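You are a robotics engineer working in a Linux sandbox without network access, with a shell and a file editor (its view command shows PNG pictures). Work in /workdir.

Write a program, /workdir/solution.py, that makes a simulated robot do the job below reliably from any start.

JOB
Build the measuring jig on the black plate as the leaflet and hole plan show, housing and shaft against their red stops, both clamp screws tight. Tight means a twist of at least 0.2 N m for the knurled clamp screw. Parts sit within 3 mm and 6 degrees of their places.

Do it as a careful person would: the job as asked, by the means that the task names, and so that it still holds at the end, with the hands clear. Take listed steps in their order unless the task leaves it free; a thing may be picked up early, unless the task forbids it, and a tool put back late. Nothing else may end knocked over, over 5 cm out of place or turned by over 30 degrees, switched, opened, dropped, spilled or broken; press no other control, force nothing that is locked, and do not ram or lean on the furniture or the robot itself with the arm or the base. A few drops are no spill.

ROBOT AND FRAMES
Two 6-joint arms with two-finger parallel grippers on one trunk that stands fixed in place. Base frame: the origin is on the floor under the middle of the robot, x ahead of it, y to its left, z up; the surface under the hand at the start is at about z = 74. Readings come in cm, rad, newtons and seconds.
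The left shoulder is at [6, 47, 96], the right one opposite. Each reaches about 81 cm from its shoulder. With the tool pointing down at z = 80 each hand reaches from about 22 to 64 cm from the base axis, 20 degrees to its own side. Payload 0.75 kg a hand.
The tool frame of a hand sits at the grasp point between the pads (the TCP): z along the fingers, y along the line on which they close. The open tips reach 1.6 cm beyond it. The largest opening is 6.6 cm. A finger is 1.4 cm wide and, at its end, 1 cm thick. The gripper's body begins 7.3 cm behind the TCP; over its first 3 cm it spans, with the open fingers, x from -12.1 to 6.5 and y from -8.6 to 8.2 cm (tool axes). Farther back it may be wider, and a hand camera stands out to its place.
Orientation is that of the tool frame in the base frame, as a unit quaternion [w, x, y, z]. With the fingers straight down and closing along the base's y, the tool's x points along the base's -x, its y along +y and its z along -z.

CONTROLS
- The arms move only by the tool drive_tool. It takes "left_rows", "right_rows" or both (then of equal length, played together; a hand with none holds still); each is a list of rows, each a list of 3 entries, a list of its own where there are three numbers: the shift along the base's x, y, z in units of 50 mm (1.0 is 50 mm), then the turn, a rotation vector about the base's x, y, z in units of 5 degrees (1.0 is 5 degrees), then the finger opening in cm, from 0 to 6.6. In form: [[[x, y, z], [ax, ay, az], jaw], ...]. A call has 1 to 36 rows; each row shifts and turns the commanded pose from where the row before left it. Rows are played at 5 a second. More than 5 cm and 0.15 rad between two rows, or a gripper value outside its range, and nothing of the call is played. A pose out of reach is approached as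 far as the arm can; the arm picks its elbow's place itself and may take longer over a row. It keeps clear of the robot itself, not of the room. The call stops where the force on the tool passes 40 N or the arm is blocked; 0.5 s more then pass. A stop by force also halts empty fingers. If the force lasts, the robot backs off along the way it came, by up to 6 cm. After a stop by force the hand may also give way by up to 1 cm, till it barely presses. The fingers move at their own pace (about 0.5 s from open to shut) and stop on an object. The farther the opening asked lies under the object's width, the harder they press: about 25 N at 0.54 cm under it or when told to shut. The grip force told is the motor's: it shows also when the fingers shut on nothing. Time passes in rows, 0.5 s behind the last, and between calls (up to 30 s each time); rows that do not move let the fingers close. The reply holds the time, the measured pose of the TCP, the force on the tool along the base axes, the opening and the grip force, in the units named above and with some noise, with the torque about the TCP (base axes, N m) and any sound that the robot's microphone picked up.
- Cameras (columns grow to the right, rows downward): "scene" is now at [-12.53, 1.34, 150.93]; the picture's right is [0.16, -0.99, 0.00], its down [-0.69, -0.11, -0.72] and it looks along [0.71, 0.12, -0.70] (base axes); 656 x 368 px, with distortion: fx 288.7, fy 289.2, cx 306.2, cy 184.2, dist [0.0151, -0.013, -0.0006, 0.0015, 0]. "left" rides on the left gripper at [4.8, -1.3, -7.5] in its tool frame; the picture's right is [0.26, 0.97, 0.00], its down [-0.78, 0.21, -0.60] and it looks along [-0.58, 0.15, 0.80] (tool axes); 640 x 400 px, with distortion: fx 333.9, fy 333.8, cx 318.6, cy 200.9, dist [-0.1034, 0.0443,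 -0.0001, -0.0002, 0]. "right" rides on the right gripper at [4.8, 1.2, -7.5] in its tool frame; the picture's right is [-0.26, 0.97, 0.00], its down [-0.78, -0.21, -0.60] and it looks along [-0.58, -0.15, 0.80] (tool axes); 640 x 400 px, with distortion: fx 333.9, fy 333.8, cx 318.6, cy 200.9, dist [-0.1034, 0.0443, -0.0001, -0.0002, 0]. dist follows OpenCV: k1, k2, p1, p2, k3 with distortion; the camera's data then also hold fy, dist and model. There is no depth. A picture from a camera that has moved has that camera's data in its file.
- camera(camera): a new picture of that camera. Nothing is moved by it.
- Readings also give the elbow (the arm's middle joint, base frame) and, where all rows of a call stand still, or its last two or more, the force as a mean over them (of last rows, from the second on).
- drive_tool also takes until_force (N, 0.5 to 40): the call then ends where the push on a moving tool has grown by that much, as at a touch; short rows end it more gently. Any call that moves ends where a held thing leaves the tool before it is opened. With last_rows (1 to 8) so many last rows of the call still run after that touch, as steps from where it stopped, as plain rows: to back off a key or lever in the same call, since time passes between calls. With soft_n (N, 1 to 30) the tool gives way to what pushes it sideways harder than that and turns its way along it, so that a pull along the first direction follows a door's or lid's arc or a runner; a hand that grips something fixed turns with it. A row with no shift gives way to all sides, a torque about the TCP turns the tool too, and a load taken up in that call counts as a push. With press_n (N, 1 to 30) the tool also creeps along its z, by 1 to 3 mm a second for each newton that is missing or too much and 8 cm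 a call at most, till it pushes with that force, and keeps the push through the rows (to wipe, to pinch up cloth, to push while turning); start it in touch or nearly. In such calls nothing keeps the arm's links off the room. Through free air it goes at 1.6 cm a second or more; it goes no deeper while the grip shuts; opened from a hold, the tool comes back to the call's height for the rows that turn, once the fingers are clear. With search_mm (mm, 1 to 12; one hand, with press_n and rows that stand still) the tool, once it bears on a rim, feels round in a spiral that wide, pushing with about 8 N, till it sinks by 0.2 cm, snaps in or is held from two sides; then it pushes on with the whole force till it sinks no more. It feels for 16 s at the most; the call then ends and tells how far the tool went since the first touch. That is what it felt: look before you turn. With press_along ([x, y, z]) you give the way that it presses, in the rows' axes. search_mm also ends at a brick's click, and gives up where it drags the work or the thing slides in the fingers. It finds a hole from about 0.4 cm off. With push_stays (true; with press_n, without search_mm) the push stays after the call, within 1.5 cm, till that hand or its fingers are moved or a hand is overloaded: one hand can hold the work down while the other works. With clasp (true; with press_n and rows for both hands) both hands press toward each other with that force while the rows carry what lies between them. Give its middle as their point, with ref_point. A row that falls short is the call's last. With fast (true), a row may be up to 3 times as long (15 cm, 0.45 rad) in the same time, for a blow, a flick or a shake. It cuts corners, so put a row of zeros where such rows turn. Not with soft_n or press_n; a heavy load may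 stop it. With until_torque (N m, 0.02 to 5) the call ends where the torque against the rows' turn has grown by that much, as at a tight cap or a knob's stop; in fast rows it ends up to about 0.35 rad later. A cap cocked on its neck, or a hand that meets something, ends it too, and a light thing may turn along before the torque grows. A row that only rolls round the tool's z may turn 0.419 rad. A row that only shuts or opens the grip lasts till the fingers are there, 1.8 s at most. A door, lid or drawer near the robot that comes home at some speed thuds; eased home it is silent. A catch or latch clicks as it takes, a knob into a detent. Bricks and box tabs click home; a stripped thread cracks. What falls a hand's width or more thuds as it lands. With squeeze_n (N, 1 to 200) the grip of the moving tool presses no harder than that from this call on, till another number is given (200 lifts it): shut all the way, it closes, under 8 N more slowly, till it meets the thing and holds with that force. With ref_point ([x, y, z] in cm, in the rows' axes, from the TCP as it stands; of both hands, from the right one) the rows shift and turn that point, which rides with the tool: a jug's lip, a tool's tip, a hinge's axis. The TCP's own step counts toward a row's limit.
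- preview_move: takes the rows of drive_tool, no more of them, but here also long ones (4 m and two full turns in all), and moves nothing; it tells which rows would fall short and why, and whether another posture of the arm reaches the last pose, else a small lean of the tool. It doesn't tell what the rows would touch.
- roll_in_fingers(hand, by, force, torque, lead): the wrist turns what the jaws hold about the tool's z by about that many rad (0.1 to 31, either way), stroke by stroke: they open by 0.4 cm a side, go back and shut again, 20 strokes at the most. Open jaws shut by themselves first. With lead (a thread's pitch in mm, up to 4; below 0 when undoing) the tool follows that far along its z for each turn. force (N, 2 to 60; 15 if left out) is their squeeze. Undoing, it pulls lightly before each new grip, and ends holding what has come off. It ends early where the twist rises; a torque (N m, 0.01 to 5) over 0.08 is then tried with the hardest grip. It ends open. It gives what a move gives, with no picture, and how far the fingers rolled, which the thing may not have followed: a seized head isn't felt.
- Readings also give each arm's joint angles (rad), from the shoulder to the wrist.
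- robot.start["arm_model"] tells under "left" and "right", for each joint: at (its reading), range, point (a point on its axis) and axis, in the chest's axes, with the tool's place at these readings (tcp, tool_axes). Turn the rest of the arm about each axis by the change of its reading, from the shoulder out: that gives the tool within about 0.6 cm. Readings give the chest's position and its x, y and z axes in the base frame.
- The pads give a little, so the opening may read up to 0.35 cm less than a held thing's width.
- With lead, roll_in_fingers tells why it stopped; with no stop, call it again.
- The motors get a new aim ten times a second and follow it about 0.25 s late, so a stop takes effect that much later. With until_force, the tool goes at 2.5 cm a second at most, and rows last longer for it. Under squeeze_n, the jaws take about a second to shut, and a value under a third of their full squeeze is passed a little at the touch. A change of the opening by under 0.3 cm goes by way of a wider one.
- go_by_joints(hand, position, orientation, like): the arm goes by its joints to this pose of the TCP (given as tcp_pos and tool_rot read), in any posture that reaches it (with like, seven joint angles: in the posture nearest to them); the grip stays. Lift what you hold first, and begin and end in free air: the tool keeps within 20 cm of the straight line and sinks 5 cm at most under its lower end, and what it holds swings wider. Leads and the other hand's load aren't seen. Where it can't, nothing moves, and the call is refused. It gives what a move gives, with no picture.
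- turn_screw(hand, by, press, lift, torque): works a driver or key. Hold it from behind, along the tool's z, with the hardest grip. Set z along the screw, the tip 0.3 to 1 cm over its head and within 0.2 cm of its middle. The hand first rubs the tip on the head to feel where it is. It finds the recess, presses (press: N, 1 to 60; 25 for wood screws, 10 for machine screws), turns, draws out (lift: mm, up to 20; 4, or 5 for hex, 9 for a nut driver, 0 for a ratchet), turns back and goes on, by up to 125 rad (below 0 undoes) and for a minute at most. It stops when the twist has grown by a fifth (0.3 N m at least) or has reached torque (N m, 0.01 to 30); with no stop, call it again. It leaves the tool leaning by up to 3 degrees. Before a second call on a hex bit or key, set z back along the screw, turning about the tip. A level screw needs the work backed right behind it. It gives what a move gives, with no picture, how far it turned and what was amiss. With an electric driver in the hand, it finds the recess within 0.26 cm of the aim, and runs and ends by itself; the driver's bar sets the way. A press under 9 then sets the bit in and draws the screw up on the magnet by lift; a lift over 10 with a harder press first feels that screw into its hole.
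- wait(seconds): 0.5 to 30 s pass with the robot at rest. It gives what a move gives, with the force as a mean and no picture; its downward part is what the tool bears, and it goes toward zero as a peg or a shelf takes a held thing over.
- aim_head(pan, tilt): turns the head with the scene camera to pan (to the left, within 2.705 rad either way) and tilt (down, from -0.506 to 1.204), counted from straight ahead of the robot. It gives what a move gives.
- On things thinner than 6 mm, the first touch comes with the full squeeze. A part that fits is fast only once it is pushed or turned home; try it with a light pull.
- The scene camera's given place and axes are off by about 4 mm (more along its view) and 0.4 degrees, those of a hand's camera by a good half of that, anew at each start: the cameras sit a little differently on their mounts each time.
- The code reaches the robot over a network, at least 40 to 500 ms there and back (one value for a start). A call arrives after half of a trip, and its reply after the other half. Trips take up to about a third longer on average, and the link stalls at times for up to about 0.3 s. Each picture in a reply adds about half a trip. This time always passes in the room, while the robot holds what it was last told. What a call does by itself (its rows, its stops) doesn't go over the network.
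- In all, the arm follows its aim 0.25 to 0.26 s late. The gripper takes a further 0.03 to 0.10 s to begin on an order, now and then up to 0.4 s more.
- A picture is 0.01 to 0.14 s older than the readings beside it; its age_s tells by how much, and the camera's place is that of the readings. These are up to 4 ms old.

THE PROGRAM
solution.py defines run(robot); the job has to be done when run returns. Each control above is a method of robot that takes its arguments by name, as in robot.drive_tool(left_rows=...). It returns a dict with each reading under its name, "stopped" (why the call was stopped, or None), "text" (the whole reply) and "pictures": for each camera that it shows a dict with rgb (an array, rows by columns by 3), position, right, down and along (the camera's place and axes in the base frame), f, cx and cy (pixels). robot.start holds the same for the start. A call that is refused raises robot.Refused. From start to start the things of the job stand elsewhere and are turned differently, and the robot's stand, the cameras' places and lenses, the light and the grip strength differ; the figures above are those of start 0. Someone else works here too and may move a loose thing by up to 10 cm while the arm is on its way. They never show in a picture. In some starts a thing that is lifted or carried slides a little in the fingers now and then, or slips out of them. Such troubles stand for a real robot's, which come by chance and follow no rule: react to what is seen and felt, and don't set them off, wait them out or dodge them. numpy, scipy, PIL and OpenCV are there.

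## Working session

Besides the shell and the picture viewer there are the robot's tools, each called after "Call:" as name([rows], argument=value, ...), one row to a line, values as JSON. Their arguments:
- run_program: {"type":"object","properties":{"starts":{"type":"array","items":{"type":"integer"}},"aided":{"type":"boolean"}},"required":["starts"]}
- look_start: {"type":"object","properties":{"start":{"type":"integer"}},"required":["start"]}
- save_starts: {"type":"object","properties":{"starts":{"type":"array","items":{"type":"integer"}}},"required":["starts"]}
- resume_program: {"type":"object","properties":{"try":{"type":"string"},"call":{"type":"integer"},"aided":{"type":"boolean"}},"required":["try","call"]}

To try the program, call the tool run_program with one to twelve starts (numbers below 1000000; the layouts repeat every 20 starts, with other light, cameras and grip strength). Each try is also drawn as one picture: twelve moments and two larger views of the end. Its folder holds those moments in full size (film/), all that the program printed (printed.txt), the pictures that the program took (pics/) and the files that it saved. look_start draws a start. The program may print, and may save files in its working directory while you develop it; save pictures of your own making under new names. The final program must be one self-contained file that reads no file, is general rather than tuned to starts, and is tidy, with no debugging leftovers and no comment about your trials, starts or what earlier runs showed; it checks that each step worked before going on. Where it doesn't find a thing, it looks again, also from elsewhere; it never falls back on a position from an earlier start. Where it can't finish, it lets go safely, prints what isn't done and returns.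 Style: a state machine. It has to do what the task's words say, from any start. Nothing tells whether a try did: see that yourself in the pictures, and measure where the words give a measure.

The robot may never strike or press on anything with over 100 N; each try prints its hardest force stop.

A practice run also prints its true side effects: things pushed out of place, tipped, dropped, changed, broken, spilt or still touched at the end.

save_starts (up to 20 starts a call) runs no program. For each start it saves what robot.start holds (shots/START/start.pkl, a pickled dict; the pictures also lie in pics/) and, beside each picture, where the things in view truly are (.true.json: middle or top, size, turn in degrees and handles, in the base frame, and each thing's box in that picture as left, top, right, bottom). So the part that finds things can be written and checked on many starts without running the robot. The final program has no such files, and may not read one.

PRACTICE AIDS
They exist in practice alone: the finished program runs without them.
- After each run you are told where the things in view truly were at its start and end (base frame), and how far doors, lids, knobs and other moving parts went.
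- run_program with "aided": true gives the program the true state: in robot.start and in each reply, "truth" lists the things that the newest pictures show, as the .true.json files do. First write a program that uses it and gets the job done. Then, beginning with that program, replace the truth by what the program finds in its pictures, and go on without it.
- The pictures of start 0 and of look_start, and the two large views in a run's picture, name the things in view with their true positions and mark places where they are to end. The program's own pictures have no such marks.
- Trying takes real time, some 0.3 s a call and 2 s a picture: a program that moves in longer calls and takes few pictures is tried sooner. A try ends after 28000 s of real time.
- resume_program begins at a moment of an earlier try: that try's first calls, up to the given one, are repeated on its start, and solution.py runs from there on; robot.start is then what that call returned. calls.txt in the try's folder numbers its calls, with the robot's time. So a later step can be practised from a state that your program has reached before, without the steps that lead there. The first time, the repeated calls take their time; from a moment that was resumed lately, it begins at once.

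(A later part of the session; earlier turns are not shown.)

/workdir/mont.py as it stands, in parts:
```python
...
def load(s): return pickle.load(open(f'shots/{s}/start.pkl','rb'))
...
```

View /workdir/v/m0.png

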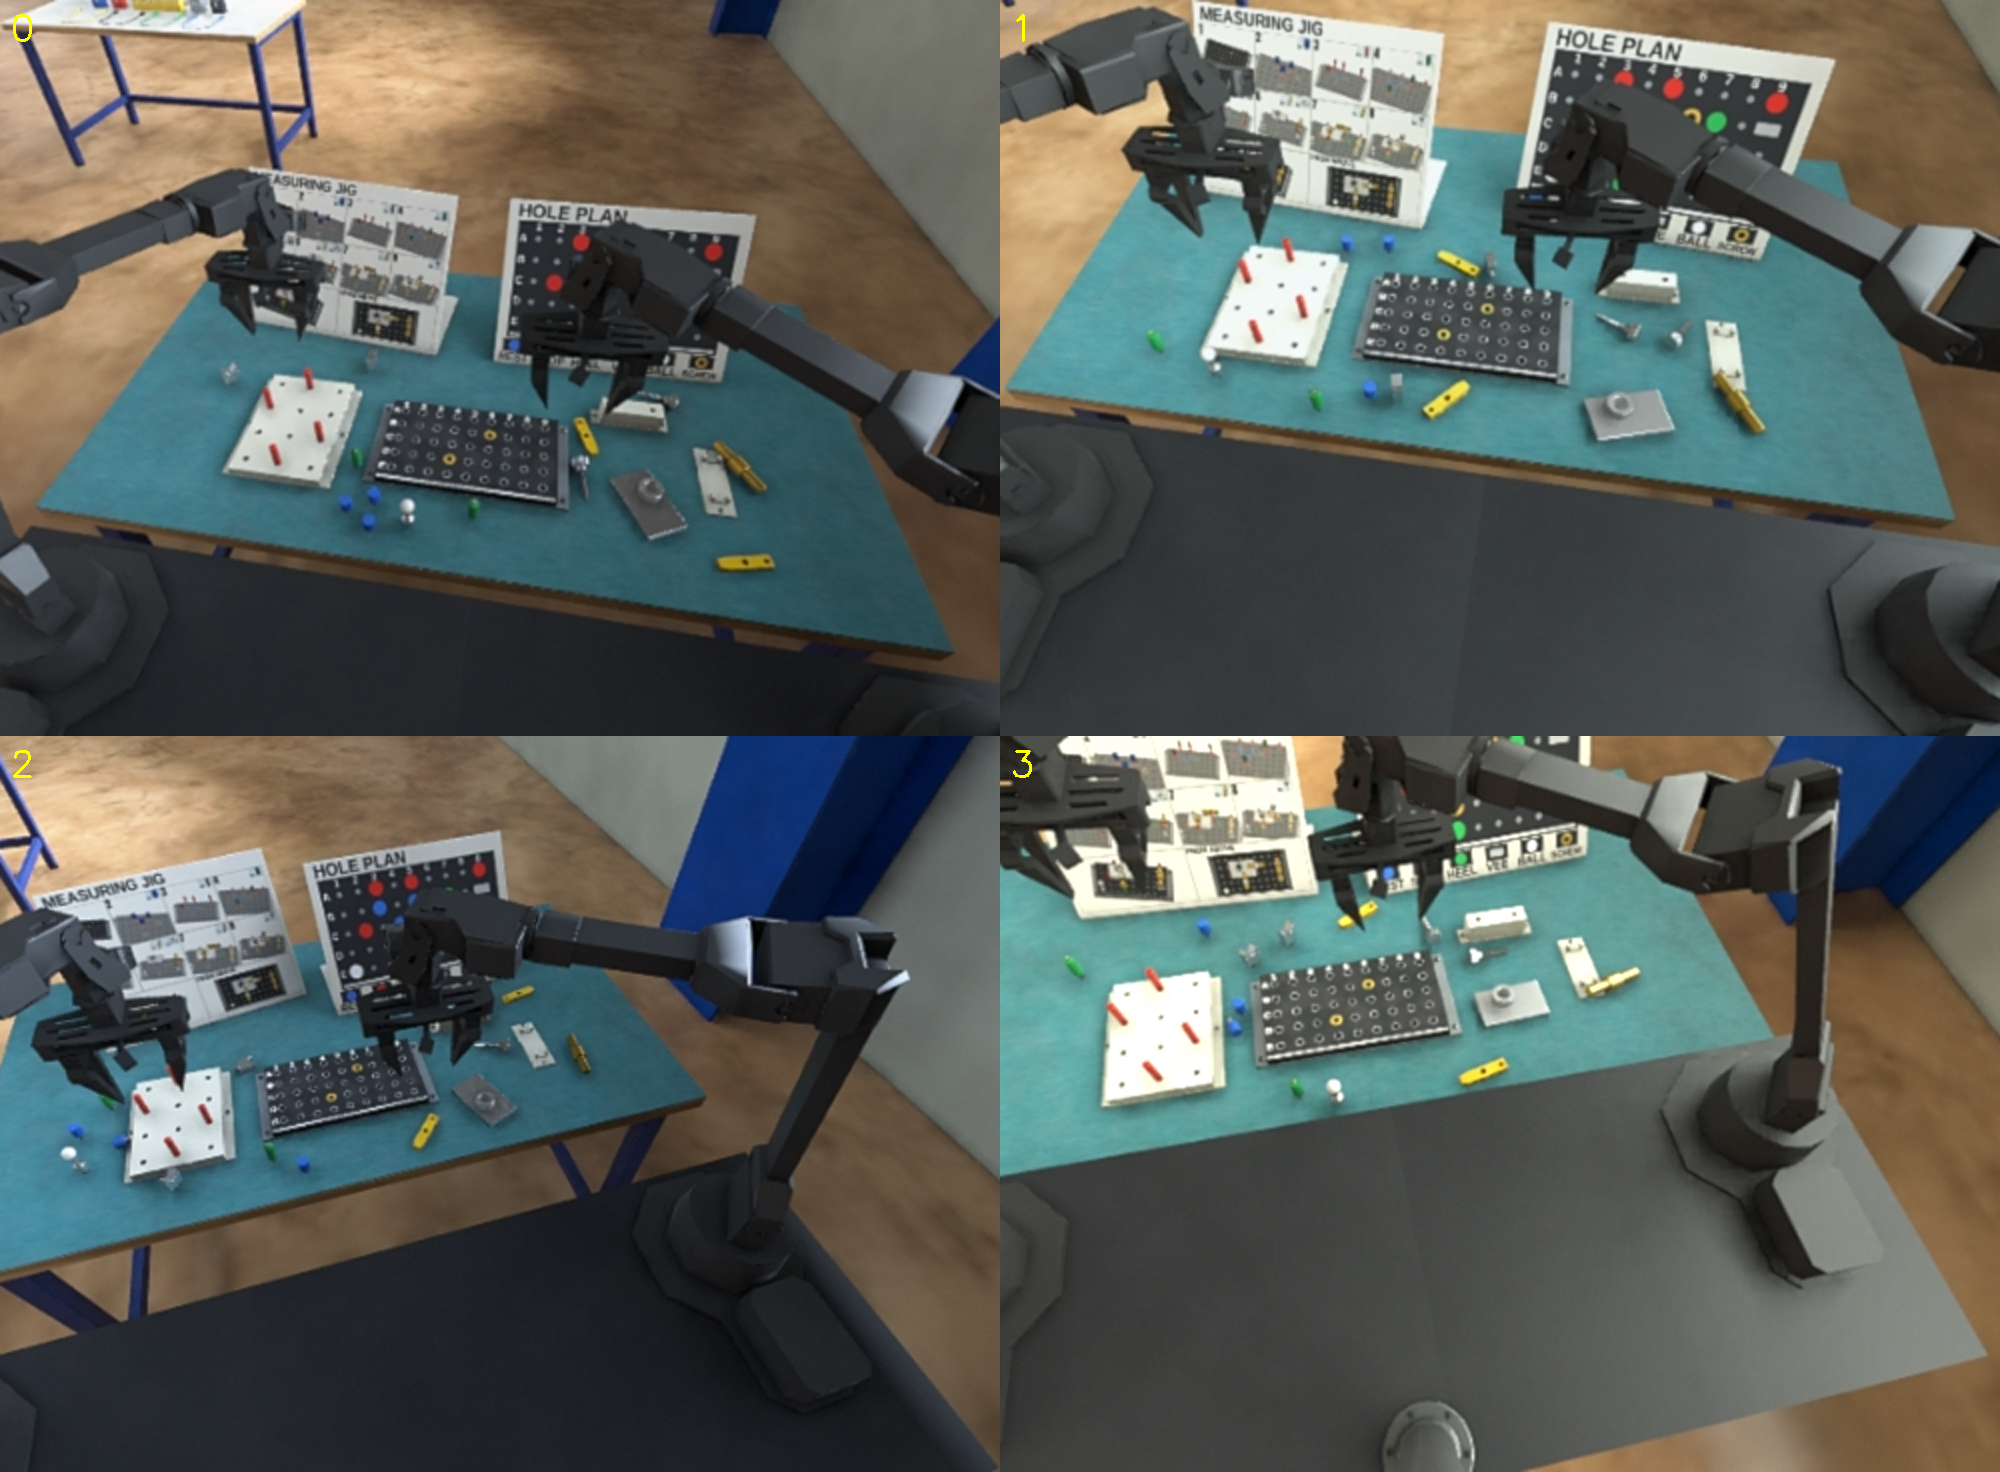

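View /workdir/v/m1.png

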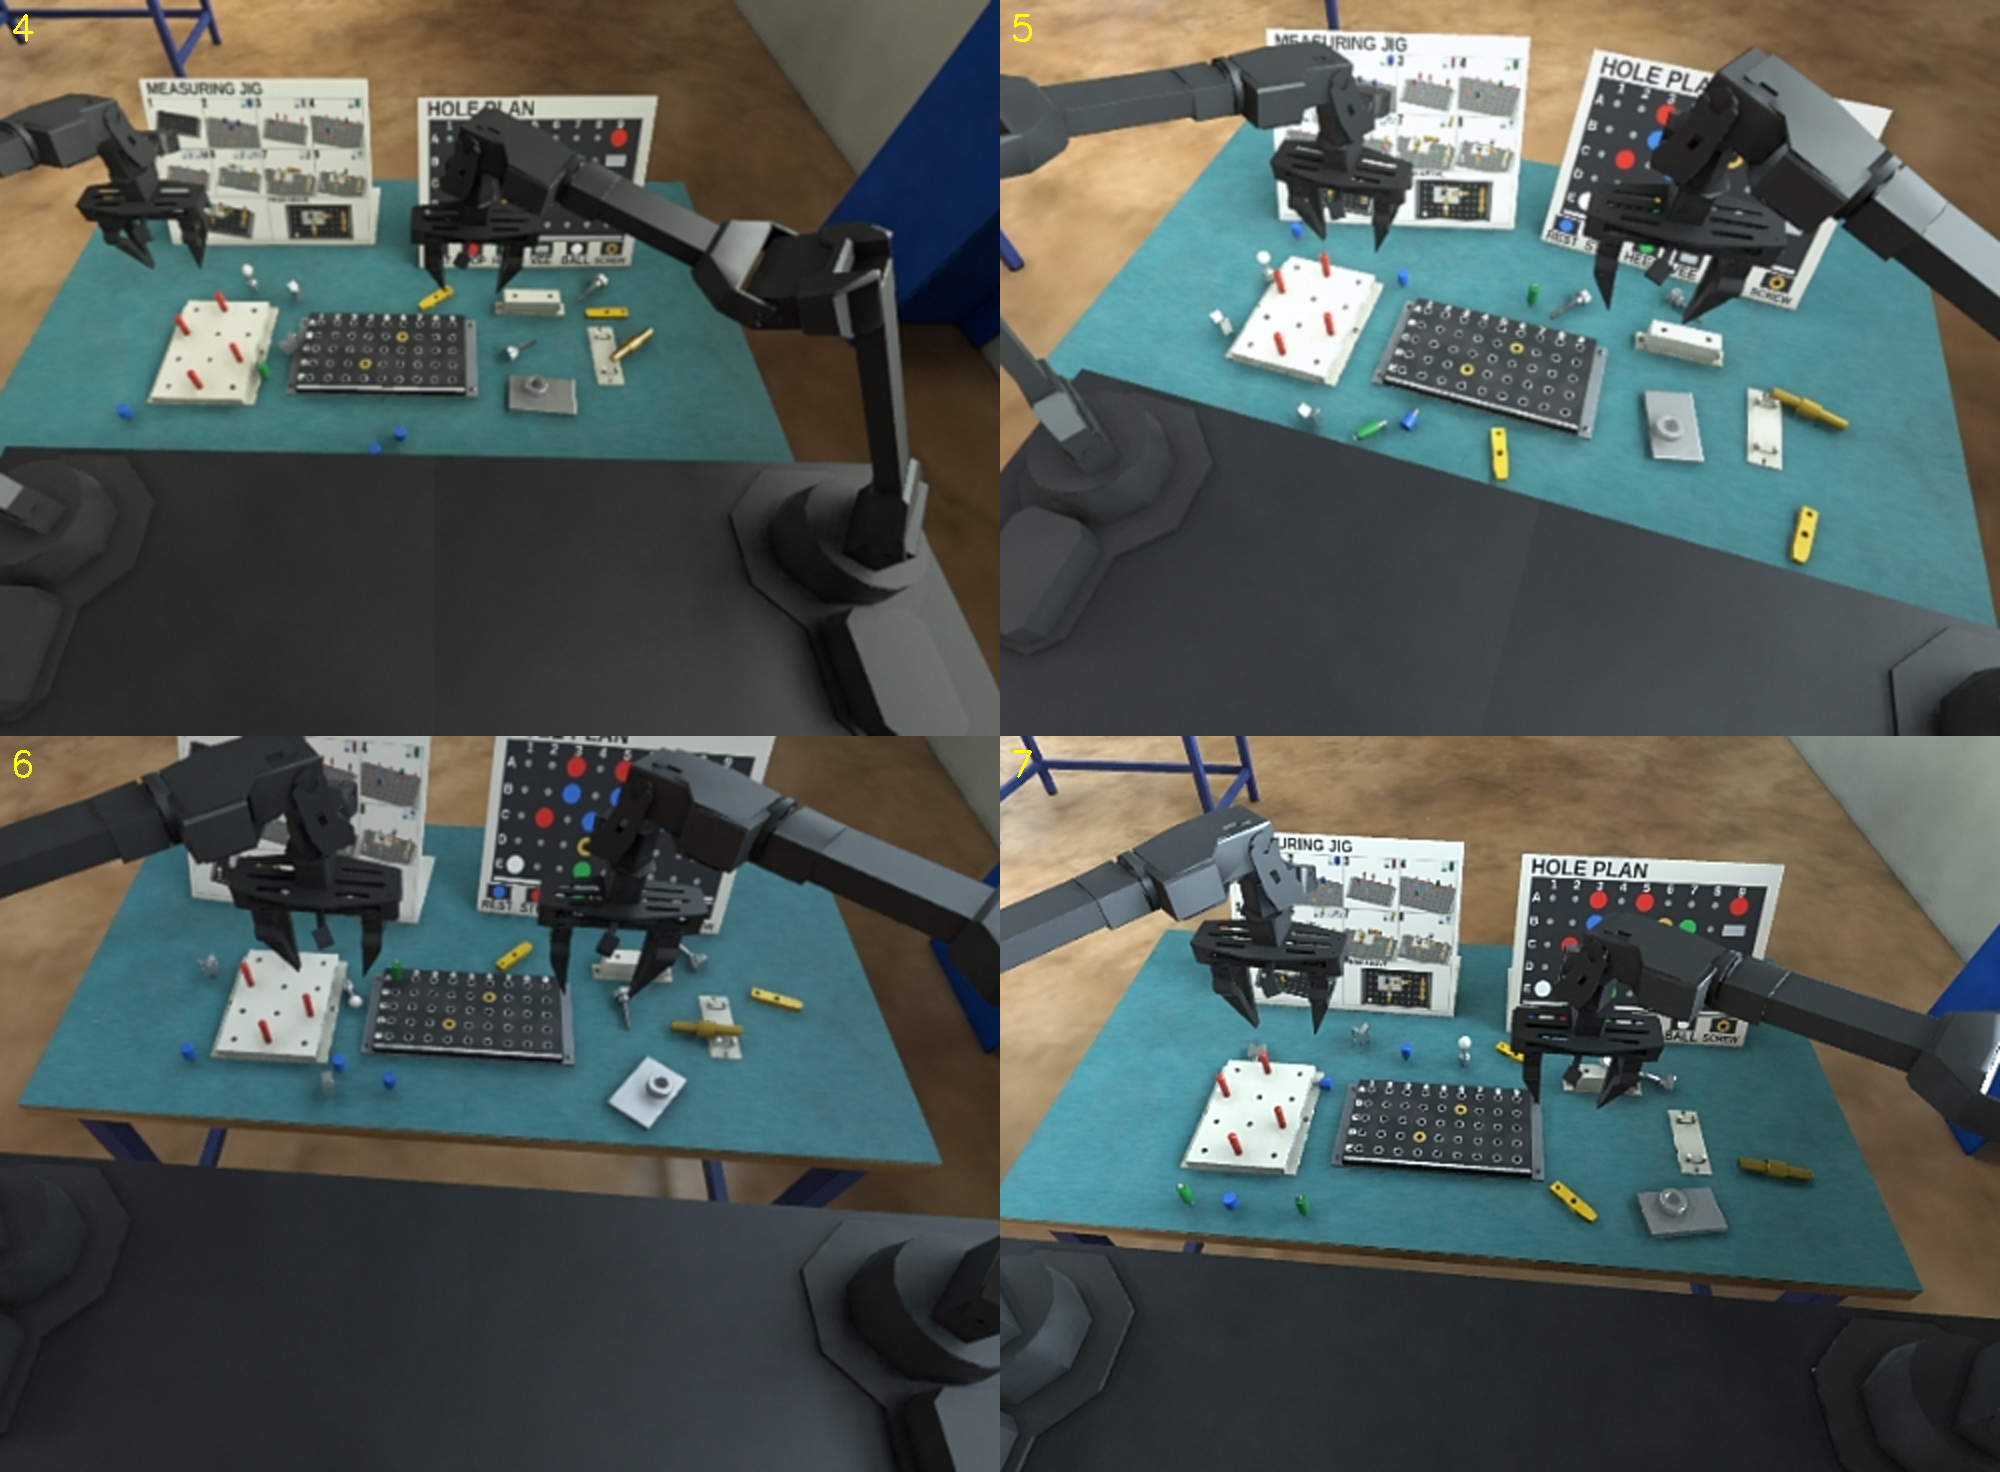

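```bash
cd /workdir; python3 - <<'E'
import json,pickle
for s in range(20):
    t={}
    L=[]
    for c in ['scene','left','right']:
        for th in json.load(open(f'shots/{s}/pics/000_{c}.true.json'))['things']:
            t[(th['name'],tuple(th['centre']))]=th
    d=pickle.load(open(f'shots/{s}/start.pkl','rb'))
    print('==',s,len(t),d['left_tcp_pos'],d['right_tcp_pos'],d['head pan, tilt'],d['pictures']['scene']['position'],d['pictures']['scene']['f'],d['pictures']['left']['f'])
    print('; '.join(f"{k[0].split()[-2][:4]}{k[0].split()[-1][:2]} {k[1][0]},{k[1][1]},{k[1][2]} y{int(v['yaw'])}"+(f" T{v['tilt']}" if v['tilt'] else '') for k,v in t.items()))
E
```

```text
== 0 16 [44.54, 32.93, 99.23] [34.64, -7.39, 102.15] [0.162, 0.771] [-12.53   1.34 150.93] 288.7 333.9
restpo 29.5,18.0,75.6 y-150; restpo 34.1,18.3,75.6 y170; restpo 32.1,22.2,75.6 y133; stoppi 37.6,35.0,77.7 y-90; stoppi 43.2,29.6,77.7 y-82; stoppi 48.8,40.4,77.7 y-74; stoppi 54.4,35.0,77.7 y-66; heelpo 34.0,3.1,76.5 y-118; heelpo 40.2,22.7,76.5 y110; veebl 55.0,50.3,76.1 y138; veebl 62.9,25.6,76.1 y-178; refeba 31.1,12.5,77.3 y-119; bearho 40.8,-23.1,75.4 y-153; brassh 49.9,-38.1,75.2 y-57 T34; clamst 33.0,-35.6,74.5 y-77; clamst 52.5,-14.1,74.5 y19
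== 1 16 [33.98, 30.98, 102.59] [34.77, -6.42, 99.22] [0.152, 0.972] [-13.57   1.08 149.38] 311.1 333.9
restpo 60.6,19.9,75.6 y148; restpo 59.6,26.8,75.6 y-171; restpo 31.5,16.8,75.6 y-78; stoppi 37.6,35.0,77.7 y-90; stoppi 43.2,29.6,77.7 y-82; stoppi 48.8,40.4,77.7 y-74; stoppi 54.4,35.0,77.7 y-66; heelpo 28.6,23.7,76.5 y-26; heelpo 34.8,49.9,76.5 y123; veebl 32.1,13.0,76.1 y17; veebl 58.4,2.5,75.4 y-145 T90; refeba 31.8,39.7,77.3 y-37; bearho 33.8,-19.3,75.4 y-73; brassh 38.0,-34.5,75.2 y119 T11; clamst 32.6,5.9,74.5 y140; clamst 59.2,7.9,74.5 y-117
== 2 16 [37.43, 18.67, 102.56] [32.0, -15.19, 103.02] [-0.293, 0.878] [-13.28  -2.23 150.08] 266.5 333.9
restpo 57.8,41.9,75.6 y-165; restpo 53.9,34.2,75.3 y-13 T109; restpo 39.5,4.8,75.6 y-10; stoppi 47.6,25.0,77.7 y-90; stoppi 53.2,19.6,77.7 y-82; stoppi 58.8,30.4,77.7 y-74; stoppi 64.4,25.0,77.7 y-66; heelpo 63.2,37.2,76.5 y-120; heelpo 43.3,9.7,76.5 y-175; veebl 42.4,25.7,76.1 y-40; veebl 66.9,13.3,74.7 y17 T90; refeba 49.8,40.5,77.3 y-137; bearho 45.6,-29.1,75.4 y22; brassh 51.0,-51.0,75.2 y-97; clamst 72.4,-47.0,74.5 y103; clamst 41.5,-16.8,74.5 y-41
== 3 16 [35.17, 22.65, 108.46] [34.78, -6.56, 99.7] [-0.197, 1.11] [-14.53  -1.24 148.44] 274.6 333.9
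restpo 40.8,19.2,74.9 y-68 T90; restpo 61.4,22.9,75.6 y103; restpo 43.4,17.8,75.6 y47; stoppi 32.6,30.0,77.7 y-90; stoppi 38.2,24.6,77.7 y-82; stoppi 43.8,35.4,77.7 y-74; stoppi 49.4,30.0,77.7 y-66; heelpo 26.7,10.1,76.5 y-14; heelpo 56.2,43.7,76.5 y-92; veebl 53.3,15.3,76.1 y-57; veebl 56.7,8.9,76.1 y-43; refeba 24.2,4.6,77.3 y77; bearho 36.5,-25.2,75.4 y-87; brassh 37.2,-42.7,75.3 y-164 T12; clamst 25.0,-17.8,74.5 y-77; clamst 60.7,-3.5,74.5 y-62
== 4 16 [39.6, 37.35, 98.56] [35.17, -3.79, 99.45] [0.021, 0.958] [-13.41   0.15 149.48] 260.7 333.9
restpo 24.6,6.2,75.6 y-41; restpo 27.6,50.9,75.6 y-138; restpo 21.5,10.0,75.6 y177; stoppi 32.6,40.0,77.7 y-90; stoppi 38.2,34.6,77.7 y-82; stoppi 43.8,45.4,77.7 y-74; stoppi 49.4,40.0,77.7 y-66; heelpo 35.9,30.1,76.5 y107; heelpo 64.9,49.5,76.5 y155; veebl 41.4,26.7,76.1 y145; veebl 53.9,27.5,76.1 y44; refeba 56.3,36.4,77.3 y109; bearho 33.1,-16.9,75.4 y-94; brassh 43.7,-33.6,75.2 y38 T79; clamst 54.5,1.3,74.5 y-50; clamst 51.4,-30.6,74.5 y-87
== 5 16 [36.85, 28.52, 99.18] [28.52, -5.52, 107.24] [0.297, 0.949] [-13.41   2.24 149.15] 311.9 333.9
restpo 28.2,18.5,74.9 y-104 T90; restpo 57.7,49.2,75.6 y118; restpo 52.6,27.9,75.6 y179; stoppi 32.6,40.0,77.7 y-90; stoppi 38.2,34.6,77.7 y-82; stoppi 43.8,45.4,77.7 y-74; stoppi 49.4,40.0,77.7 y-66; heelpo 24.9,23.3,74.8 y49 T90; heelpo 54.7,6.9,76.5 y-75; veebl 34.7,51.3,76.1 y66; veebl 23.5,31.6,76.1 y84; refeba 46.9,49.4,77.3 y98; bearho 38.2,-16.6,75.4 y12; brassh 46.3,-34.4,75.2 y163; clamst 27.0,-33.6,74.5 y-12; clamst 26.7,5.2,74.5 y18
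== 6 16 [31.98, 15.29, 104.39] [33.22, -12.13, 101.38] [0.077, 0.995] [-13.66   0.55 149.2 ] 308.1 333.9
restpo 36.7,11.0,75.6 y32; restpo 39.2,18.8,75.6 y-16; restpo 39.7,41.5,75.6 y-60; stoppi 42.6,30.0,77.7 y-90; stoppi 48.2,24.6,77.7 y-82; stoppi 53.8,35.4,77.7 y-74; stoppi 59.4,30.0,77.7 y-66; heelpo 67.0,33.5,76.5 y44; heelpo 57.0,12.0,77.3 y-119; veebl 35.0,19.5,76.1 y-167; veebl 57.0,43.0,76.1 y126; refeba 54.4,19.3,74.9 y112 T89; bearho 38.4,-26.3,75.4 y143; brassh 50.3,-36.2,75.5 y-9 T9; clamst 57.9,-48.7,74.5 y71; clamst 64.8,-7.0,74.5 y138
== 7 16 [36.06, 21.31, 105.36] [33.65, -10.9, 98.88] [0.091, 0.869] [-12.93   0.71 150.15] 298.4 333.9
restpo 53.6,25.6,74.9 y175 T90; restpo 61.2,12.2,75.6 y6; restpo 29.1,33.7,75.6 y55; stoppi 37.6,35.0,77.7 y-90; stoppi 43.2,29.6,77.7 y-82; stoppi 48.8,40.4,77.7 y-74; stoppi 54.4,35.0,77.7 y-66; heelpo 29.5,40.2,76.5 y-117; heelpo 29.2,23.1,76.5 y-158; veebl 64.6,20.7,76.1 y-63; veebl 59.9,38.9,74.7 y-83 T90; refeba 60.7,2.1,77.3 y-71; bearho 33.9,-30.2,75.4 y-80; brassh 42.2,-45.1,75.2 y172; clamst 34.2,-15.2,74.5 y46; clamst 63.5,-7.0,74.5 y56
== 8 16 [36.22, 20.9, 103.77] [34.59, -7.3, 99.48] [-0.084, 1.033] [-13.91  -0.58 148.94] 254.1 333.9
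restpo 62.7,28.0,75.6 y132; restpo 31.1,43.7,75.6 y9; restpo 29.7,12.3,75.6 y79; stoppi 37.6,35.0,77.7 y-90; stoppi 43.2,29.6,77.7 y-82; stoppi 48.8,40.4,77.7 y-74; stoppi 54.4,35.0,77.7 y-66; heelpo 58.2,44.2,76.5 y-116; heelpo 30.9,16.7,76.5 y-98; veebl 48.9,20.7,76.7 y-151; veebl 58.0,18.8,76.1 y121; refeba 32.1,28.9,77.3 y-94; bearho 43.7,-22.4,75.4 y116; brassh 55.8,-33.4,75.2 y40; clamst 63.1,13.4,74.5 y94; clamst 32.3,-10.1,74.5 y139
== 9 16 [40.53, 38.3, 105.9] [35.33, -1.51, 95.25] [0.051, 0.691] [-12.09   0.44 151.61] 282.8 333.9
restpo 69.3,47.5,75.6 y-122; restpo 63.6,43.5,75.6 y-128; restpo 48.1,49.7,75.6 y-89; stoppi 37.6,35.0,77.7 y-90; stoppi 43.2,29.6,77.7 y-82; stoppi 48.8,40.4,77.7 y-74; stoppi 54.4,35.0,77.7 y-66; heelpo 61.5,16.0,76.5 y-91; heelpo 34.9,46.1,76.5 y-71; veebl 65.0,31.1,76.1 y-17; veebl 31.3,41.7,76.1 y-120; refeba 55.7,49.1,77.3 y135; bearho 39.6,-24.6,75.4 y-16; brassh 47.0,-34.1,75.6 y-90 T3; clamst 37.5,-41.4,74.5 y-59; clamst 65.6,-26.1,74.5 y-10
== 10 16 [33.35, 12.03, 105.23] [26.54, -11.74, 107.81] [-0.276, 0.867] [-13.19  -2.12 150.16] 287.0 333.9
restpo 39.3,2.9,75.6 y46; restpo 43.2,3.5,75.6 y103; restpo 38.4,16.9,75.6 y-147; stoppi 47.6,30.0,77.7 y-90; stoppi 53.2,24.6,77.7 y-82; stoppi 58.8,35.4,77.7 y-74; stoppi 64.4,30.0,77.7 y-66; heelpo 46.6,-6.3,76.5 y-159; heelpo 41.8,12.2,76.5 y-101; veebl 68.7,12.4,76.1 y-98; veebl 68.2,28.5,76.1 y33; refeba 52.4,20.0,74.9 y-89 T89; bearho 45.5,-29.9,75.4 y43; brassh 63.1,-50.5,75.2 y-74; clamst 42.3,-12.5,74.5 y88; clamst 43.8,-43.7,74.5 y40
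== 11 16 [33.77, 36.78, 106.7] [35.33, -1.79, 95.19] [0.187, 1.107] [-14.49   1.17 148.47] 286.9 333.9
restpo 54.4,36.3,75.6 y-65; restpo 58.9,45.2,75.6 y167; restpo 24.4,58.3,75.6 y-69; stoppi 32.6,50.0,77.7 y-90; stoppi 38.2,44.6,77.7 y-82; stoppi 43.8,55.4,77.7 y-74; stoppi 49.4,50.0,77.7 y-66; heelpo 50.1,29.9,76.5 y31; heelpo 29.1,20.9,76.5 y-7; veebl 28.9,53.1,76.1 y-59; veebl 56.3,23.7,76.1 y79; refeba 24.1,30.3,77.3 y69; bearho 32.5,-11.4,75.4 y-2; brassh 51.1,-24.9,75.2 y-81; clamst 25.3,-0.7,74.5 y-71; clamst 43.9,-3.7,74.5 y-20
== 12 16 [35.17, 22.67, 99.39] [32.98, -12.9, 103.48] [0.017, 0.869] [-1.2900e+01  1.5000e-01  1.5015e+02] 280.1 333.9
restpo 55.7,24.8,75.6 y150; restpo 66.8,15.0,75.6 y59; restpo 57.6,10.8,74.9 y94 T90; stoppi 37.6,35.0,77.7 y-90; stoppi 43.2,29.6,77.7 y-82; stoppi 48.8,40.4,77.7 y-74; stoppi 54.4,35.0,77.7 y-66; heelpo 32.0,0.8,76.5 y88; heelpo 35.1,22.1,76.5 y42; veebl 42.9,24.0,74.9 y14 T79; veebl 59.8,6.5,76.1 y15; refeba 60.0,24.7,77.3 y122; bearho 33.5,-31.1,75.4 y115; brassh 45.5,-42.4,75.2 y-68; clamst 58.4,-34.6,74.5 y7; clamst 64.4,-21.1,74.5 y-112
== 13 16 [41.25, 38.96, 102.57] [28.87, -2.06, 95.4] [0.173, 0.997] [-13.75   1.22 149.19] 289.6 333.9
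restpo 53.7,27.7,75.6 y-43; restpo 59.3,15.5,75.6 y-93; restpo 27.0,44.6,75.6 y-140; stoppi 32.6,40.0,77.7 y-90; stoppi 38.2,34.6,77.7 y-82; stoppi 43.8,45.4,77.7 y-74; stoppi 49.4,40.0,77.7 y-66; heelpo 28.5,16.2,76.5 y45; heelpo 61.8,33.8,76.5 y6; veebl 24.1,30.5,76.1 y-47; veebl 29.4,24.4,76.1 y-141; refeba 29.6,32.0,77.3 y-48; bearho 36.6,-16.2,75.4 y-159; brassh 52.3,-27.5,75.2 y-164 T169; clamst 40.3,-37.8,74.5 y121; clamst 59.2,-7.3,74.5 y101
== 14 16 [32.83, 13.3, 98.65] [33.39, -11.84, 105.1] [0.005, 0.773] [-1.2420e+01  4.0000e-02  1.5093e+02] 286.4 333.9
restpo 35.6,19.3,75.6 y-36; restpo 30.6,33.1,75.6 y168; restpo 28.9,25.9,75.6 y6; stoppi 37.6,35.0,77.7 y-90; stoppi 43.2,29.6,77.7 y-82; stoppi 48.8,40.4,77.7 y-74; stoppi 54.4,35.0,77.7 y-66; heelpo 47.5,20.8,77.1 y-126; heelpo 29.6,5.3,76.5 y79; veebl 63.1,35.2,76.1 y82; veebl 61.4,25.5,76.1 y-21; refeba 48.1,53.7,77.3 y124; bearho 37.5,-24.3,75.4 y76; brassh 62.0,-35.7,75.2 y159; clamst 50.3,-19.8,74.5 y-145; clamst 58.2,1.1,74.5 y-78
== 15 16 [34.86, 30.74, 108.16] [28.87, -2.53, 103.58] [0.099, 0.981] [-13.58   0.71 149.3 ] 325.2 333.9
restpo 32.9,24.9,75.6 y112; restpo 27.7,14.0,75.6 y-23; restpo 32.0,2.6,75.6 y-1; stoppi 37.6,35.0,77.7 y-90; stoppi 43.2,29.6,77.7 y-82; stoppi 48.8,40.4,77.7 y-74; stoppi 54.4,35.0,77.7 y-66; heelpo 28.7,17.8,76.5 y-77; heelpo 61.3,32.9,76.5 y-118; veebl 31.2,47.0,76.1 y-85; veebl 46.1,49.3,76.1 y103; refeba 29.9,51.6,77.3 y-138; bearho 36.3,-20.4,75.4 y32; brassh 47.4,-39.2,75.2 y-13; clamst 48.3,-25.2,74.5 y-7; clamst 64.0,-34.0,74.5 y5
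== 16 16 [36.06, 29.29, 104.89] [34.91, -5.97, 103.32] [-0.073, 1.134] [-14.6   -0.46 148.29] 293.8 333.9
restpo 53.4,36.9,75.6 y141; restpo 48.8,13.0,75.6 y77; restpo 39.8,47.2,75.6 y-53; stoppi 27.6,35.0,77.7 y-90; stoppi 33.2,29.6,77.7 y-82; stoppi 38.8,40.4,77.7 y-74; stoppi 44.4,35.0,77.7 y-66; heelpo 24.8,12.0,76.5 y-98; heelpo 23.6,16.5,76.5 y-83; veebl 52.3,19.8,76.1 y-85; veebl 21.7,34.9,76.1 y-150; refeba 23.5,49.0,77.3 y102; bearho 23.7,-27.9,75.4 y-54; brassh 42.9,-43.6,75.2 y-56; clamst 55.1,-12.2,74.5 y131; clamst 35.7,-18.6,74.5 y-131
== 17 16 [40.79, 35.21, 105.15] [35.33, -1.16, 95.25] [0.199, 1.054] [-14.15   1.33 148.8 ] 263.1 333.9
restpo 42.4,54.8,75.6 y54; restpo 59.3,13.2,75.6 y179; restpo 25.3,15.0,75.6 y-171; stoppi 32.6,40.0,77.7 y-90; stoppi 38.2,34.6,77.7 y-82; stoppi 43.8,45.4,77.7 y-74; stoppi 49.4,40.0,77.7 y-66; heelpo 26.5,28.8,76.5 y-26; heelpo 55.2,7.5,76.5 y-174; veebl 36.2,53.9,76.1 y97; veebl 26.1,54.5,76.1 y117; refeba 25.0,46.3,77.3 y95; bearho 29.0,-17.5,75.4 y-63; brassh 38.1,-39.6,75.2 y-104; clamst 63.1,-6.6,74.5 y-105; clamst 45.1,-19.6,74.5 y82
== 18 16 [40.43, 29.54, 101.17] [35.01, -5.37, 102.4] [0.131, 1.054] [-14.07   0.87 148.79] 293.8 333.9
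restpo 60.4,29.4,74.9 y92 T90; restpo 51.6,25.6,75.3 y-125 T107; restpo 63.0,18.1,75.6 y-120; stoppi 37.6,35.0,77.7 y-90; stoppi 43.2,29.6,77.7 y-82; stoppi 48.8,40.4,77.7 y-74; stoppi 54.4,35.0,77.7 y-66; heelpo 62.0,8.9,76.5 y114; heelpo 36.2,23.0,76.5 y66; veebl 47.2,24.8,75.6 y91 T75; veebl 64.2,45.4,76.1 y-22; refeba 31.8,14.3,77.3 y-49; bearho 32.4,-22.2,75.4 y100; brassh 52.7,-40.5,75.2 y111; clamst 31.9,-9.0,74.5 y22; clamst 44.7,-28.1,74.5 y19
== 19 16 [33.07, 12.83, 102.33] [33.73, -10.69, 100.3] [0.138, 0.724] [-12.3    1.18 151.33] 315.9 333.9
restpo 37.6,4.8,75.6 y115; restpo 48.9,43.6,75.6 y-165; restpo 34.8,24.7,75.6 y-155; stoppi 42.6,30.0,77.7 y-90; stoppi 48.2,24.6,77.7 y-82; stoppi 53.8,35.4,77.7 y-74; stoppi 59.4,30.0,77.7 y-66; heelpo 66.8,21.4,76.5 y-165; heelpo 38.6,40.3,76.5 y16; veebl 66.5,43.0,76.1 y98; veebl 33.8,15.1,76.1 y-70; refeba 66.9,8.0,77.3 y25; bearho 39.7,-29.4,75.4 y90; brassh 55.6,-45.0,75.2 y-135; clamst 64.4,-8.9,74.5 y-26; clamst 51.0,-29.6,74.5 y148
```

```bash
cd /workdir; cat > solution.py <<'E'
import numpy as np, pickle, time
from scipy.spatial.transform import Rotation as Rot
def q2R(q): return Rot.from_quat([q[1],q[2],q[3],q[0]]).as_matrix()
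def R2q(R):
    q=Rot.from_matrix(R).as_quat(); return [float(q[3]),float(q[0]),float(q[1]),float(q[2])]
DOWN=np.diag([-1.,1,-1])
def run(robot):
    S={'r':robot.start}
    print([a for a in dir(robot) if not a.startswith('__')])
    def pose(h): return np.array(S['r'][h+'_tcp_pos']), q2R(S['r'][h+'_tool_rot'])
    def move(h,p,R,jaw=6.6):
        p0,R0=pose(h)
        d=np.array(p)-p0; rv=Rot.from_matrix(R@R0.T).as_rotvec()
        n=int(max(1,np.ceil(np.linalg.norm(d)/3),np.ceil(np.linalg.norm(rv)/0.12)))
        row=[(d/n/5).tolist(),(np.degrees(rv)/n/5).tolist(),jaw]
        t=time.time()
        r=robot.drive_tool(**{h+'_rows':[row]*n}); S['r']=r
        p1,R1=pose(h)
        print(h,'to',p,'err',np.round(p1-p,2),np.round(np.degrees(Rot.from_matrix(R1@R.T).as_rotvec()),2),r['stopped'],r['clock'],list(r.get('pictures',{})),time.time()-t)
        return r
    def camR(h):
        p,R=pose(h); c=robot.start['pictures'][h]
        C=np.array([c['right'],c['down'],c['along']]).T
        return R.T@(c['position']-p), R.T@C
    cl=camR('left'); cr=camR('right'); print(cl,cr)
    r=move('right',[34,-25,100],DOWN); print(r['text']); print(r.keys())
    r=robot.aim_head(pan=0.1,tilt=0.75); print(r['text'], list(r.get('pictures',{})))
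    Ry=lambda a: Rot.from_euler('y',a,degrees=True).as_matrix()
    Rz=lambda a: Rot.from_euler('z',a,degrees=True).as_matrix()
    for y,z,x in [(38,95,58),(28,95,58),(18,95,58),(18,88,58),(28,88,58),(38,88,58)]:
        move('left',[x+5,y,z],Rz(-15)@Ry(-25)@DOWN)
        r=robot.camera(camera='left')
    print(r['text'], r.keys())
    move('left',[40,35,100],DOWN)
    move('right',[50,-15,92],Rz(15)@Ry(-30)@DOWN)
    r=robot.camera(camera='right')
    move('right',[40,-20,100],DOWN)
    r=robot.camera(camera='scene')
    print(robot.preview_move(right_rows=[[[10,0,0],[0,0,0],6.6]]))
E
```

```text
(no output)
```

Call:
run_program(starts=[0], aided=true)

```text
start 0: the program ran to its end; ended at 21 s after 20 calls; force stops 0; side effects: none; picture: runs/003_start0/film.png
truly, at the start (base frame, cm): blue rest post middle [29.5, 18.0, 75.6], turned -150.0 degrees; blue rest post middle [34.1, 18.3, 75.6], turned 170.0 degrees; blue rest post middle [32.1, 22.2, 75.6], turned 133.0 degrees; red stop pin middle [37.6, 35.0, 77.7], turned -90.0 degrees; red stop pin middle [43.2, 29.6, 77.7], turned -82.0 degrees; red stop pin middle [48.8, 40.4, 77.7], turned -74.0 degrees; red stop pin middle [54.4, 35.0, 77.7], turned -66.0 degrees; green heel post middle [34.0, 3.1, 76.5], turned -118.0 degrees; green heel post middle [40.2, 22.7, 76.5], turned 110.0 degrees; steel vee block middle [55.0, 50.3, 76.1], turned 138.0 degrees; steel vee block middle [62.9, 25.6, 76.1], turned -178.0 degrees; white reference ball middle [31.1, 12.5, 77.3], turned -119.0 degrees; aluminium bearing housing middle [40.8, -23.1, 75.4], turned -153.0 degrees; brass shaft middle [49.9, -38.1, 75.2], turned -57.0 degrees; yellow clamp strap middle [33.0, -35.6,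 74.5], turned -77.0 degrees; yellow clamp strap middle [52.5, -14.1, 74.5], turned 19.0 degrees
truly, at the end (base frame, cm): blue rest post middle [29.5, 18.0, 75.6], turned -150.0 degrees; blue rest post middle [34.1, 18.3, 75.6], turned 170.0 degrees; blue rest post middle [32.1, 22.2, 75.6], turned 133.0 degrees; red stop pin middle [37.6, 35.0, 77.7], turned -90.0 degrees; red stop pin middle [43.2, 29.6, 77.7], turned -82.0 degrees; red stop pin middle [48.8, 40.4, 77.7], turned -74.0 degrees; red stop pin middle [54.4, 35.0, 77.7], turned -66.0 degrees; green heel post middle [34.0, 3.1, 76.5], turned -118.0 degrees; green heel post middle [40.2, 22.7, 76.5], turned 110.0 degrees; steel vee block middle [55.0, 50.3, 76.1], turned 138.0 degrees; steel vee block middle [62.9, 25.6, 76.1], turned -178.0 degrees; white reference ball middle [31.1, 12.5, 77.3], turned -119.0 degrees; aluminium bearing housing middle [40.8, -23.1, 75.4], turned -153.0 degrees; brass shaft middle [49.9, -38.1, 75.2], turned -57.0 degrees; yellow clamp strap middle [33.0, -35.6, 74.5], turned -77.0 degrees; yellow clamp strap middle [52.5, -14.1, 74.5], turned 19.0 degrees
 row 1 (row 1: the arm is stretched; short by 36.1 cm and 0.0 rad; no clear posture reaches the last pose from here)', 'right hand would fall short': 'row 1 (row 1: the arm is stretched; short by 36.1 cm and 0.0 rad; no clear posture reaches the last pose from here)', 'truth': [{'name': 'blue rest post', 'centre': [29.5, 18.0, 75.6], 'size': [1.8, 1.8, 3.2], 'yaw': -150.0, 'tilt': 0, 'foot_top_z': [74.0, 77.2]}, {'name': 'blue rest post', 'centre': [34.1, 18.3, 75.6], 'size': [1.8, 1.8, 3.2], 'yaw': 170.0, 'tilt': 0, 'foot_top_z': [74.0, 77.2]}, {'name': 'blue rest post', 'centre': [32.1, 22.2, 75.6], 'size': [1.8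, 1.8, 3.2], 'yaw': 133.0, 'tilt': 0, 'foot_top_z': [74.0, 77.2]}, {'name': 'red stop pin', 'centre': [37.6, 35.0, 77.7], 'size': [1.2, 1.2, 5.6], 'yaw': -90.0, 'tilt': 0, 'foot_top_z': [74.9, 80.5]}, {'name': 'red stop pin', 'centre': [43.2, 29.6, 77.7], 'size': [1.2, 1.2, 5.6], 'yaw': -82.0, 'tilt': 0, 'foot_top_z': [74.9, 80.5]}, {'name': 'red stop pin', 'centre': [48.8, 40.4, 77.7], 'size': [1.2, 1.2, 5.6], 'yaw': -74.0, 'tilt': 0, 'foot_top_z': [74.9, 80.5]}, {'name': 'red stop pin', 'centre': [54.4, 35.0, 77.7], 'size': [1.2, 1.2, 5.6], 'yaw': -66.0, 'tilt': 0, 'foot_top_z': [74.9, 80.5]}, {'name': 'green heel post', 'centre': [34.0, 3.1, 76.5], 'size': [1.6, 1.6, 5.0], 'yaw': -118.0, 'tilt': 0, 'foot_top_z': [74.0, 79.0]}, {'name': 'green heel post', 'centre': [40.2, 22.7, 76.5], 'size': [1.6, 1.6, 5.0], 'yaw': 110.0, 'tilt': 0, 'foot_top_z': [74.0, 79.0]}, {'name': 'steel vee block', 'centre': [55.0, 50.3, 76.1], 'size': [2.8, 1.4, 4.2], 'yaw': 138.0, 'tilt': 0, 'foot_top_z': [74.0, 78.2]}, {'name': 'steel vee block', 'centre': [62.9, 25.6, 76.1], 'size': [2.8, 1.4, 4.2], 'yaw': -178.0, 'tilt': 0, 'foot_top_z': [74.0, 78.2]}, {'name': 'white reference ball', 'centre': [31.1, 12.5, 77.3], 'size': [2.0, 2.0, 6.6], 'yaw': -119.0, 'tilt': 0, 'foot_top_z': [74.0, 80.6]}, {'name': 'aluminium bearing housing', 'centre': [40.8, -23.1, 75.4], 'size': [10.8, 6.6, 2.8], 'yaw': -153.0, 'tilt': 0, 'foot_top_z': [74.0, 76.8]}, {'name': 'brass shaft', 'centre': [49.9, -38.1, 75.2], 'size': [2.4, 10.0, 2.4], 'yaw': -57.0, 'tilt': 34, 'foot_top_z': [73.5, 76.9]}, {'name': 'yellow clamp strap', 'centre': [33.0, -35.6, 74.5], 'size': [7.6, 1.8, 1.0], 'yaw': -77.0, 'tilt': 0, 'foot_top_z': [74.0, 75.0]}, {'name': 'yellow clamp strap', 'centre': [52.5, -14.1, 74.5], 'size': [7.6, 1.8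, 1.0], 'yaw': 19.0, 'tilt': 0, 'foot_top_z': [74.0, 75.0]}], 'pictures': {}}
```

```bash
cd /workdir; ls -R runs/003_start0 | head -60; cut -c1-700 runs/003_start0/printed.txt; cat runs/003_start0/calls.txt | cut -c1-200
```

```text
runs/003_start0:
calls.txt
film
film.png
pics
printed.txt
solution.py

runs/003_start0/film:
00_0s.png
01_0s.png
02_5s.png
03_5s.png
04_10s.png
05_10s.png
06_17s.png
07_17s.png
08_21s.png
09_21s.png
10_21s.png
11_21s.png

runs/003_start0/pics:
000_left.json
000_left.png
000_right.json
000_right.png
000_scene.json
000_scene.png
005_left.json
005_left.png
007_left.json
007_left.png
009_left.json
009_left.png
012_left.json
012_left.png
014_left.json
014_left.png
016_left.json
016_left.png
020_right.json
020_right.png
022_scene.json
022_scene.png
['Refused', '_answer', '_n', 'start']
(array([ 4.78027446, -1.27495426, -7.49574331]), array([[ 0.25501564, -0.77589634, -0.57697103],
       [ 0.96690261,  0.20538394,  0.15118816],
       [ 0.0011939 , -0.59644379,  0.80263836]])) (array([ 4.81514287,  1.31971426, -7.51762286]), array([[-2.56442189e-01, -7.76634070e-01, -5.75424769e-01],
       [ 9.66584378e-01, -2.05831860e-01, -1.53050461e-01],
       [ 4.62967166e-04, -5.95443311e-01,  8.03356428e-01]]))
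right to [34, -25, 100] err [ 0.03  0.35 -0.07] [-0.34  0.92  0.23] None 1.9 [] 2.3161768913269043
clock: 1.9
left_tcp_pos: [44.54, 32.93, 99.24]
left_tool_rot: [-0.006, 0.0, 1.0, 0.001]
left_ft_force: [-3.2, 0.4, -2.3]
left_moment: [-0.06, -0.09, 0.01]
left_opening: 6.59
left_grip_force: 0.1
left_joint angles: [0.349, 0.195, 0.0, 1.545, 0.003, 1.414, 0.347]
left_elbow: [17.05, 42.8, 124.33]
right_tcp_pos: [34.03, -24.65, 99.93]
right_tool_rot: [-0.008, -0.002, 1.0, -0.003]
right_ft_force: [6.5, 4.8, 2.5]
right_moment: [-0.16, 0.16, 0.0]
right_opening: 6.6
right_grip_force: 0.0
right_joint angles: [0.67, 0.028, 0.0, 1.742, 0.005, 1.391, 0.667]
right_elbow: [11.08, -43.09, 125.94]
right joints allow a turn about the tool's z of: [2.269, -3.665]
chest position: [0.0, 0.01, 95.97]
chest axes: [[1.0, 0.0, 0.0], [0.0, 1.0, 0.0], [0.0, 0.0, 1.0]]
head pan, tilt: [0.162, 0.771]
dict_keys(['stopped', 'text', 'clock', 'left_tcp_pos', 'left_tool_rot', 'left_ft_force', 'left_moment', 'left_opening', 'left_grip_force', 'left_joint angles', 'left_elbow', 'right_tcp_pos', 'right_tool_rot', 'right_ft_force', 'right_moment', 'right_opening', 'right_grip_force', 'right_joint angles', 'right_elbow', "right joints allow a turn about the tool's z of", 'chest position', 'chest axes', 'head pan, tilt', 'truth', 'pictures'])
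clock: 3.1
left_tcp_pos: [44.54, 32.92, 99.25]
left_tool_rot: [-0.005, 0.0, 1.0, 0.001]
left_ft_force: [-1.9, 1.2, -0.7]
left_moment: [-0.07, -0.1, -0.02]
left_opening: 6.59
left_grip_force: 0.0
left_joint angles: [0.349, 0.195, 0.0, 1.545, 0.003, 1.414, 0.347]
left_elbow: [17.05, 42.8, 124.33]
right_tcp_pos: [33.98, -24.76, 99.86]
right_tool_rot: [-0.009, -0.001, 1.0, -0.004]
right_ft_force: [7.2, 6.3, 1.6]
right_moment: [-0.21, 0.22, -0.02]
right_opening: 6.6
right_grip_force: 0.0
right_joint angles: [0.668, 0.026, 0.0, 1.745, 0.005, 1.389, 0.665]
right_elbow: [11.08, -43.09, 125.94]
chest position: [0.0, 0.01, 95.97]
chest axes: [[1.0, 0.0, 0.0], [0.0, 1.0, 0.0], [0.0, 0.0, 1.0]]
head pan, tilt: [0.099, 0.75] []
left to [63, 38, 95] err [-0.54 -0.22 -0.05] [-0.35  0.45 -0.17] None 5.3 [] 2.200786828994751
left to [63, 28, 95] err [ 0.19  0.3  -0.24] [-0.11 -0.51 -0.19] None 7.0 [] 1.6093921661376953
left to [63, 18, 95] err [0.05 0.13 0.06] [0.25 0.04 0.1 ] None 8.8 [] 1.7357449531555176
left to [63, 18, 88] err [ 0.11 -0.07  0.52] [-0.09 -0.15 -0.08] None 10.4 [] 1.5422332286834717
left to [63, 28, 88] err [-0.16 -0.14 -2.31] [0.62 2.   0.13] None 12.1 [] 1.8646011352539062
left to [63, 38, 88] err [ 0.02 -0.14  0.14] [-0.5   0.36 -0.08] None 13.8 [] 1.7069454193115234
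taken dict_keys(['stopped', 'text', 'taken', 'truth', 'pictures'])
left to [40, 35, 100] err [0.65 0.2  1.41] [ 0.8  -1.83 -0.34] None 16.5 [] 2.514308452606201
right to [50, -15, 92] err [-0.56 -0.72  0.17] [0.74 0.26 0.8 ] None 18.5 [] 2.842893600463867
right to [40, -20, 100] err [ 0.63  0.53 -1.08] [-1.49  0.    0.34] None 20.4 [] 1.6785781383514404
{'stopped': None, 'text': 'right hand would fall short: row 1 (row 1: the arm is stretched; short by 36.1 cm and 0.0 rad; no clear posture reaches the last pose from here)', 'right hand would fall short': 'row 1 (row 1: the arm is stretched; short by 36.1 cm and 0.0 rad; no clear posture reaches the last pose from here)', 'truth': [{'name': 'blue rest post', 'centre': [29.5, 18.0, 75.6], 'size': [1.8, 1.8, 3.2], 'yaw': -150.0, 'tilt': 0, 'foot_top_z': [74.0, 77.2]}, {'name': 'blue rest post', 'centre': [34.1, 18.3, 75.6], 'size': [1.8, 1.8, 3.2], 'yaw': 170.0, 'tilt': 0, 'foot_top_z': [74.0, 77.2]}, {'name': 'blue rest post', 'centre': [32.1, 22.2, 75.6], 'size': [1.8, 1.8, 3.2], 'yaw': 133.
1 1.9 s drive_tool
2 3.1 s aim_head
3 5.3 s drive_tool
4 5.4 s camera
5 7.0 s drive_tool
6 7.2 s camera
7 8.8 s drive_tool
8 8.9 s camera
9 10.4 s drive_tool
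10 10.5 s camera
11 12.1 s drive_tool
12 12.2 s camera
13 13.8 s drive_tool
14 13.9 s camera
15 16.5 s drive_tool
16 18.5 s drive_tool
17 18.7 s camera
18 20.4 s drive_tool
19 20.6 s camera
20 20.9 s preview_move
```

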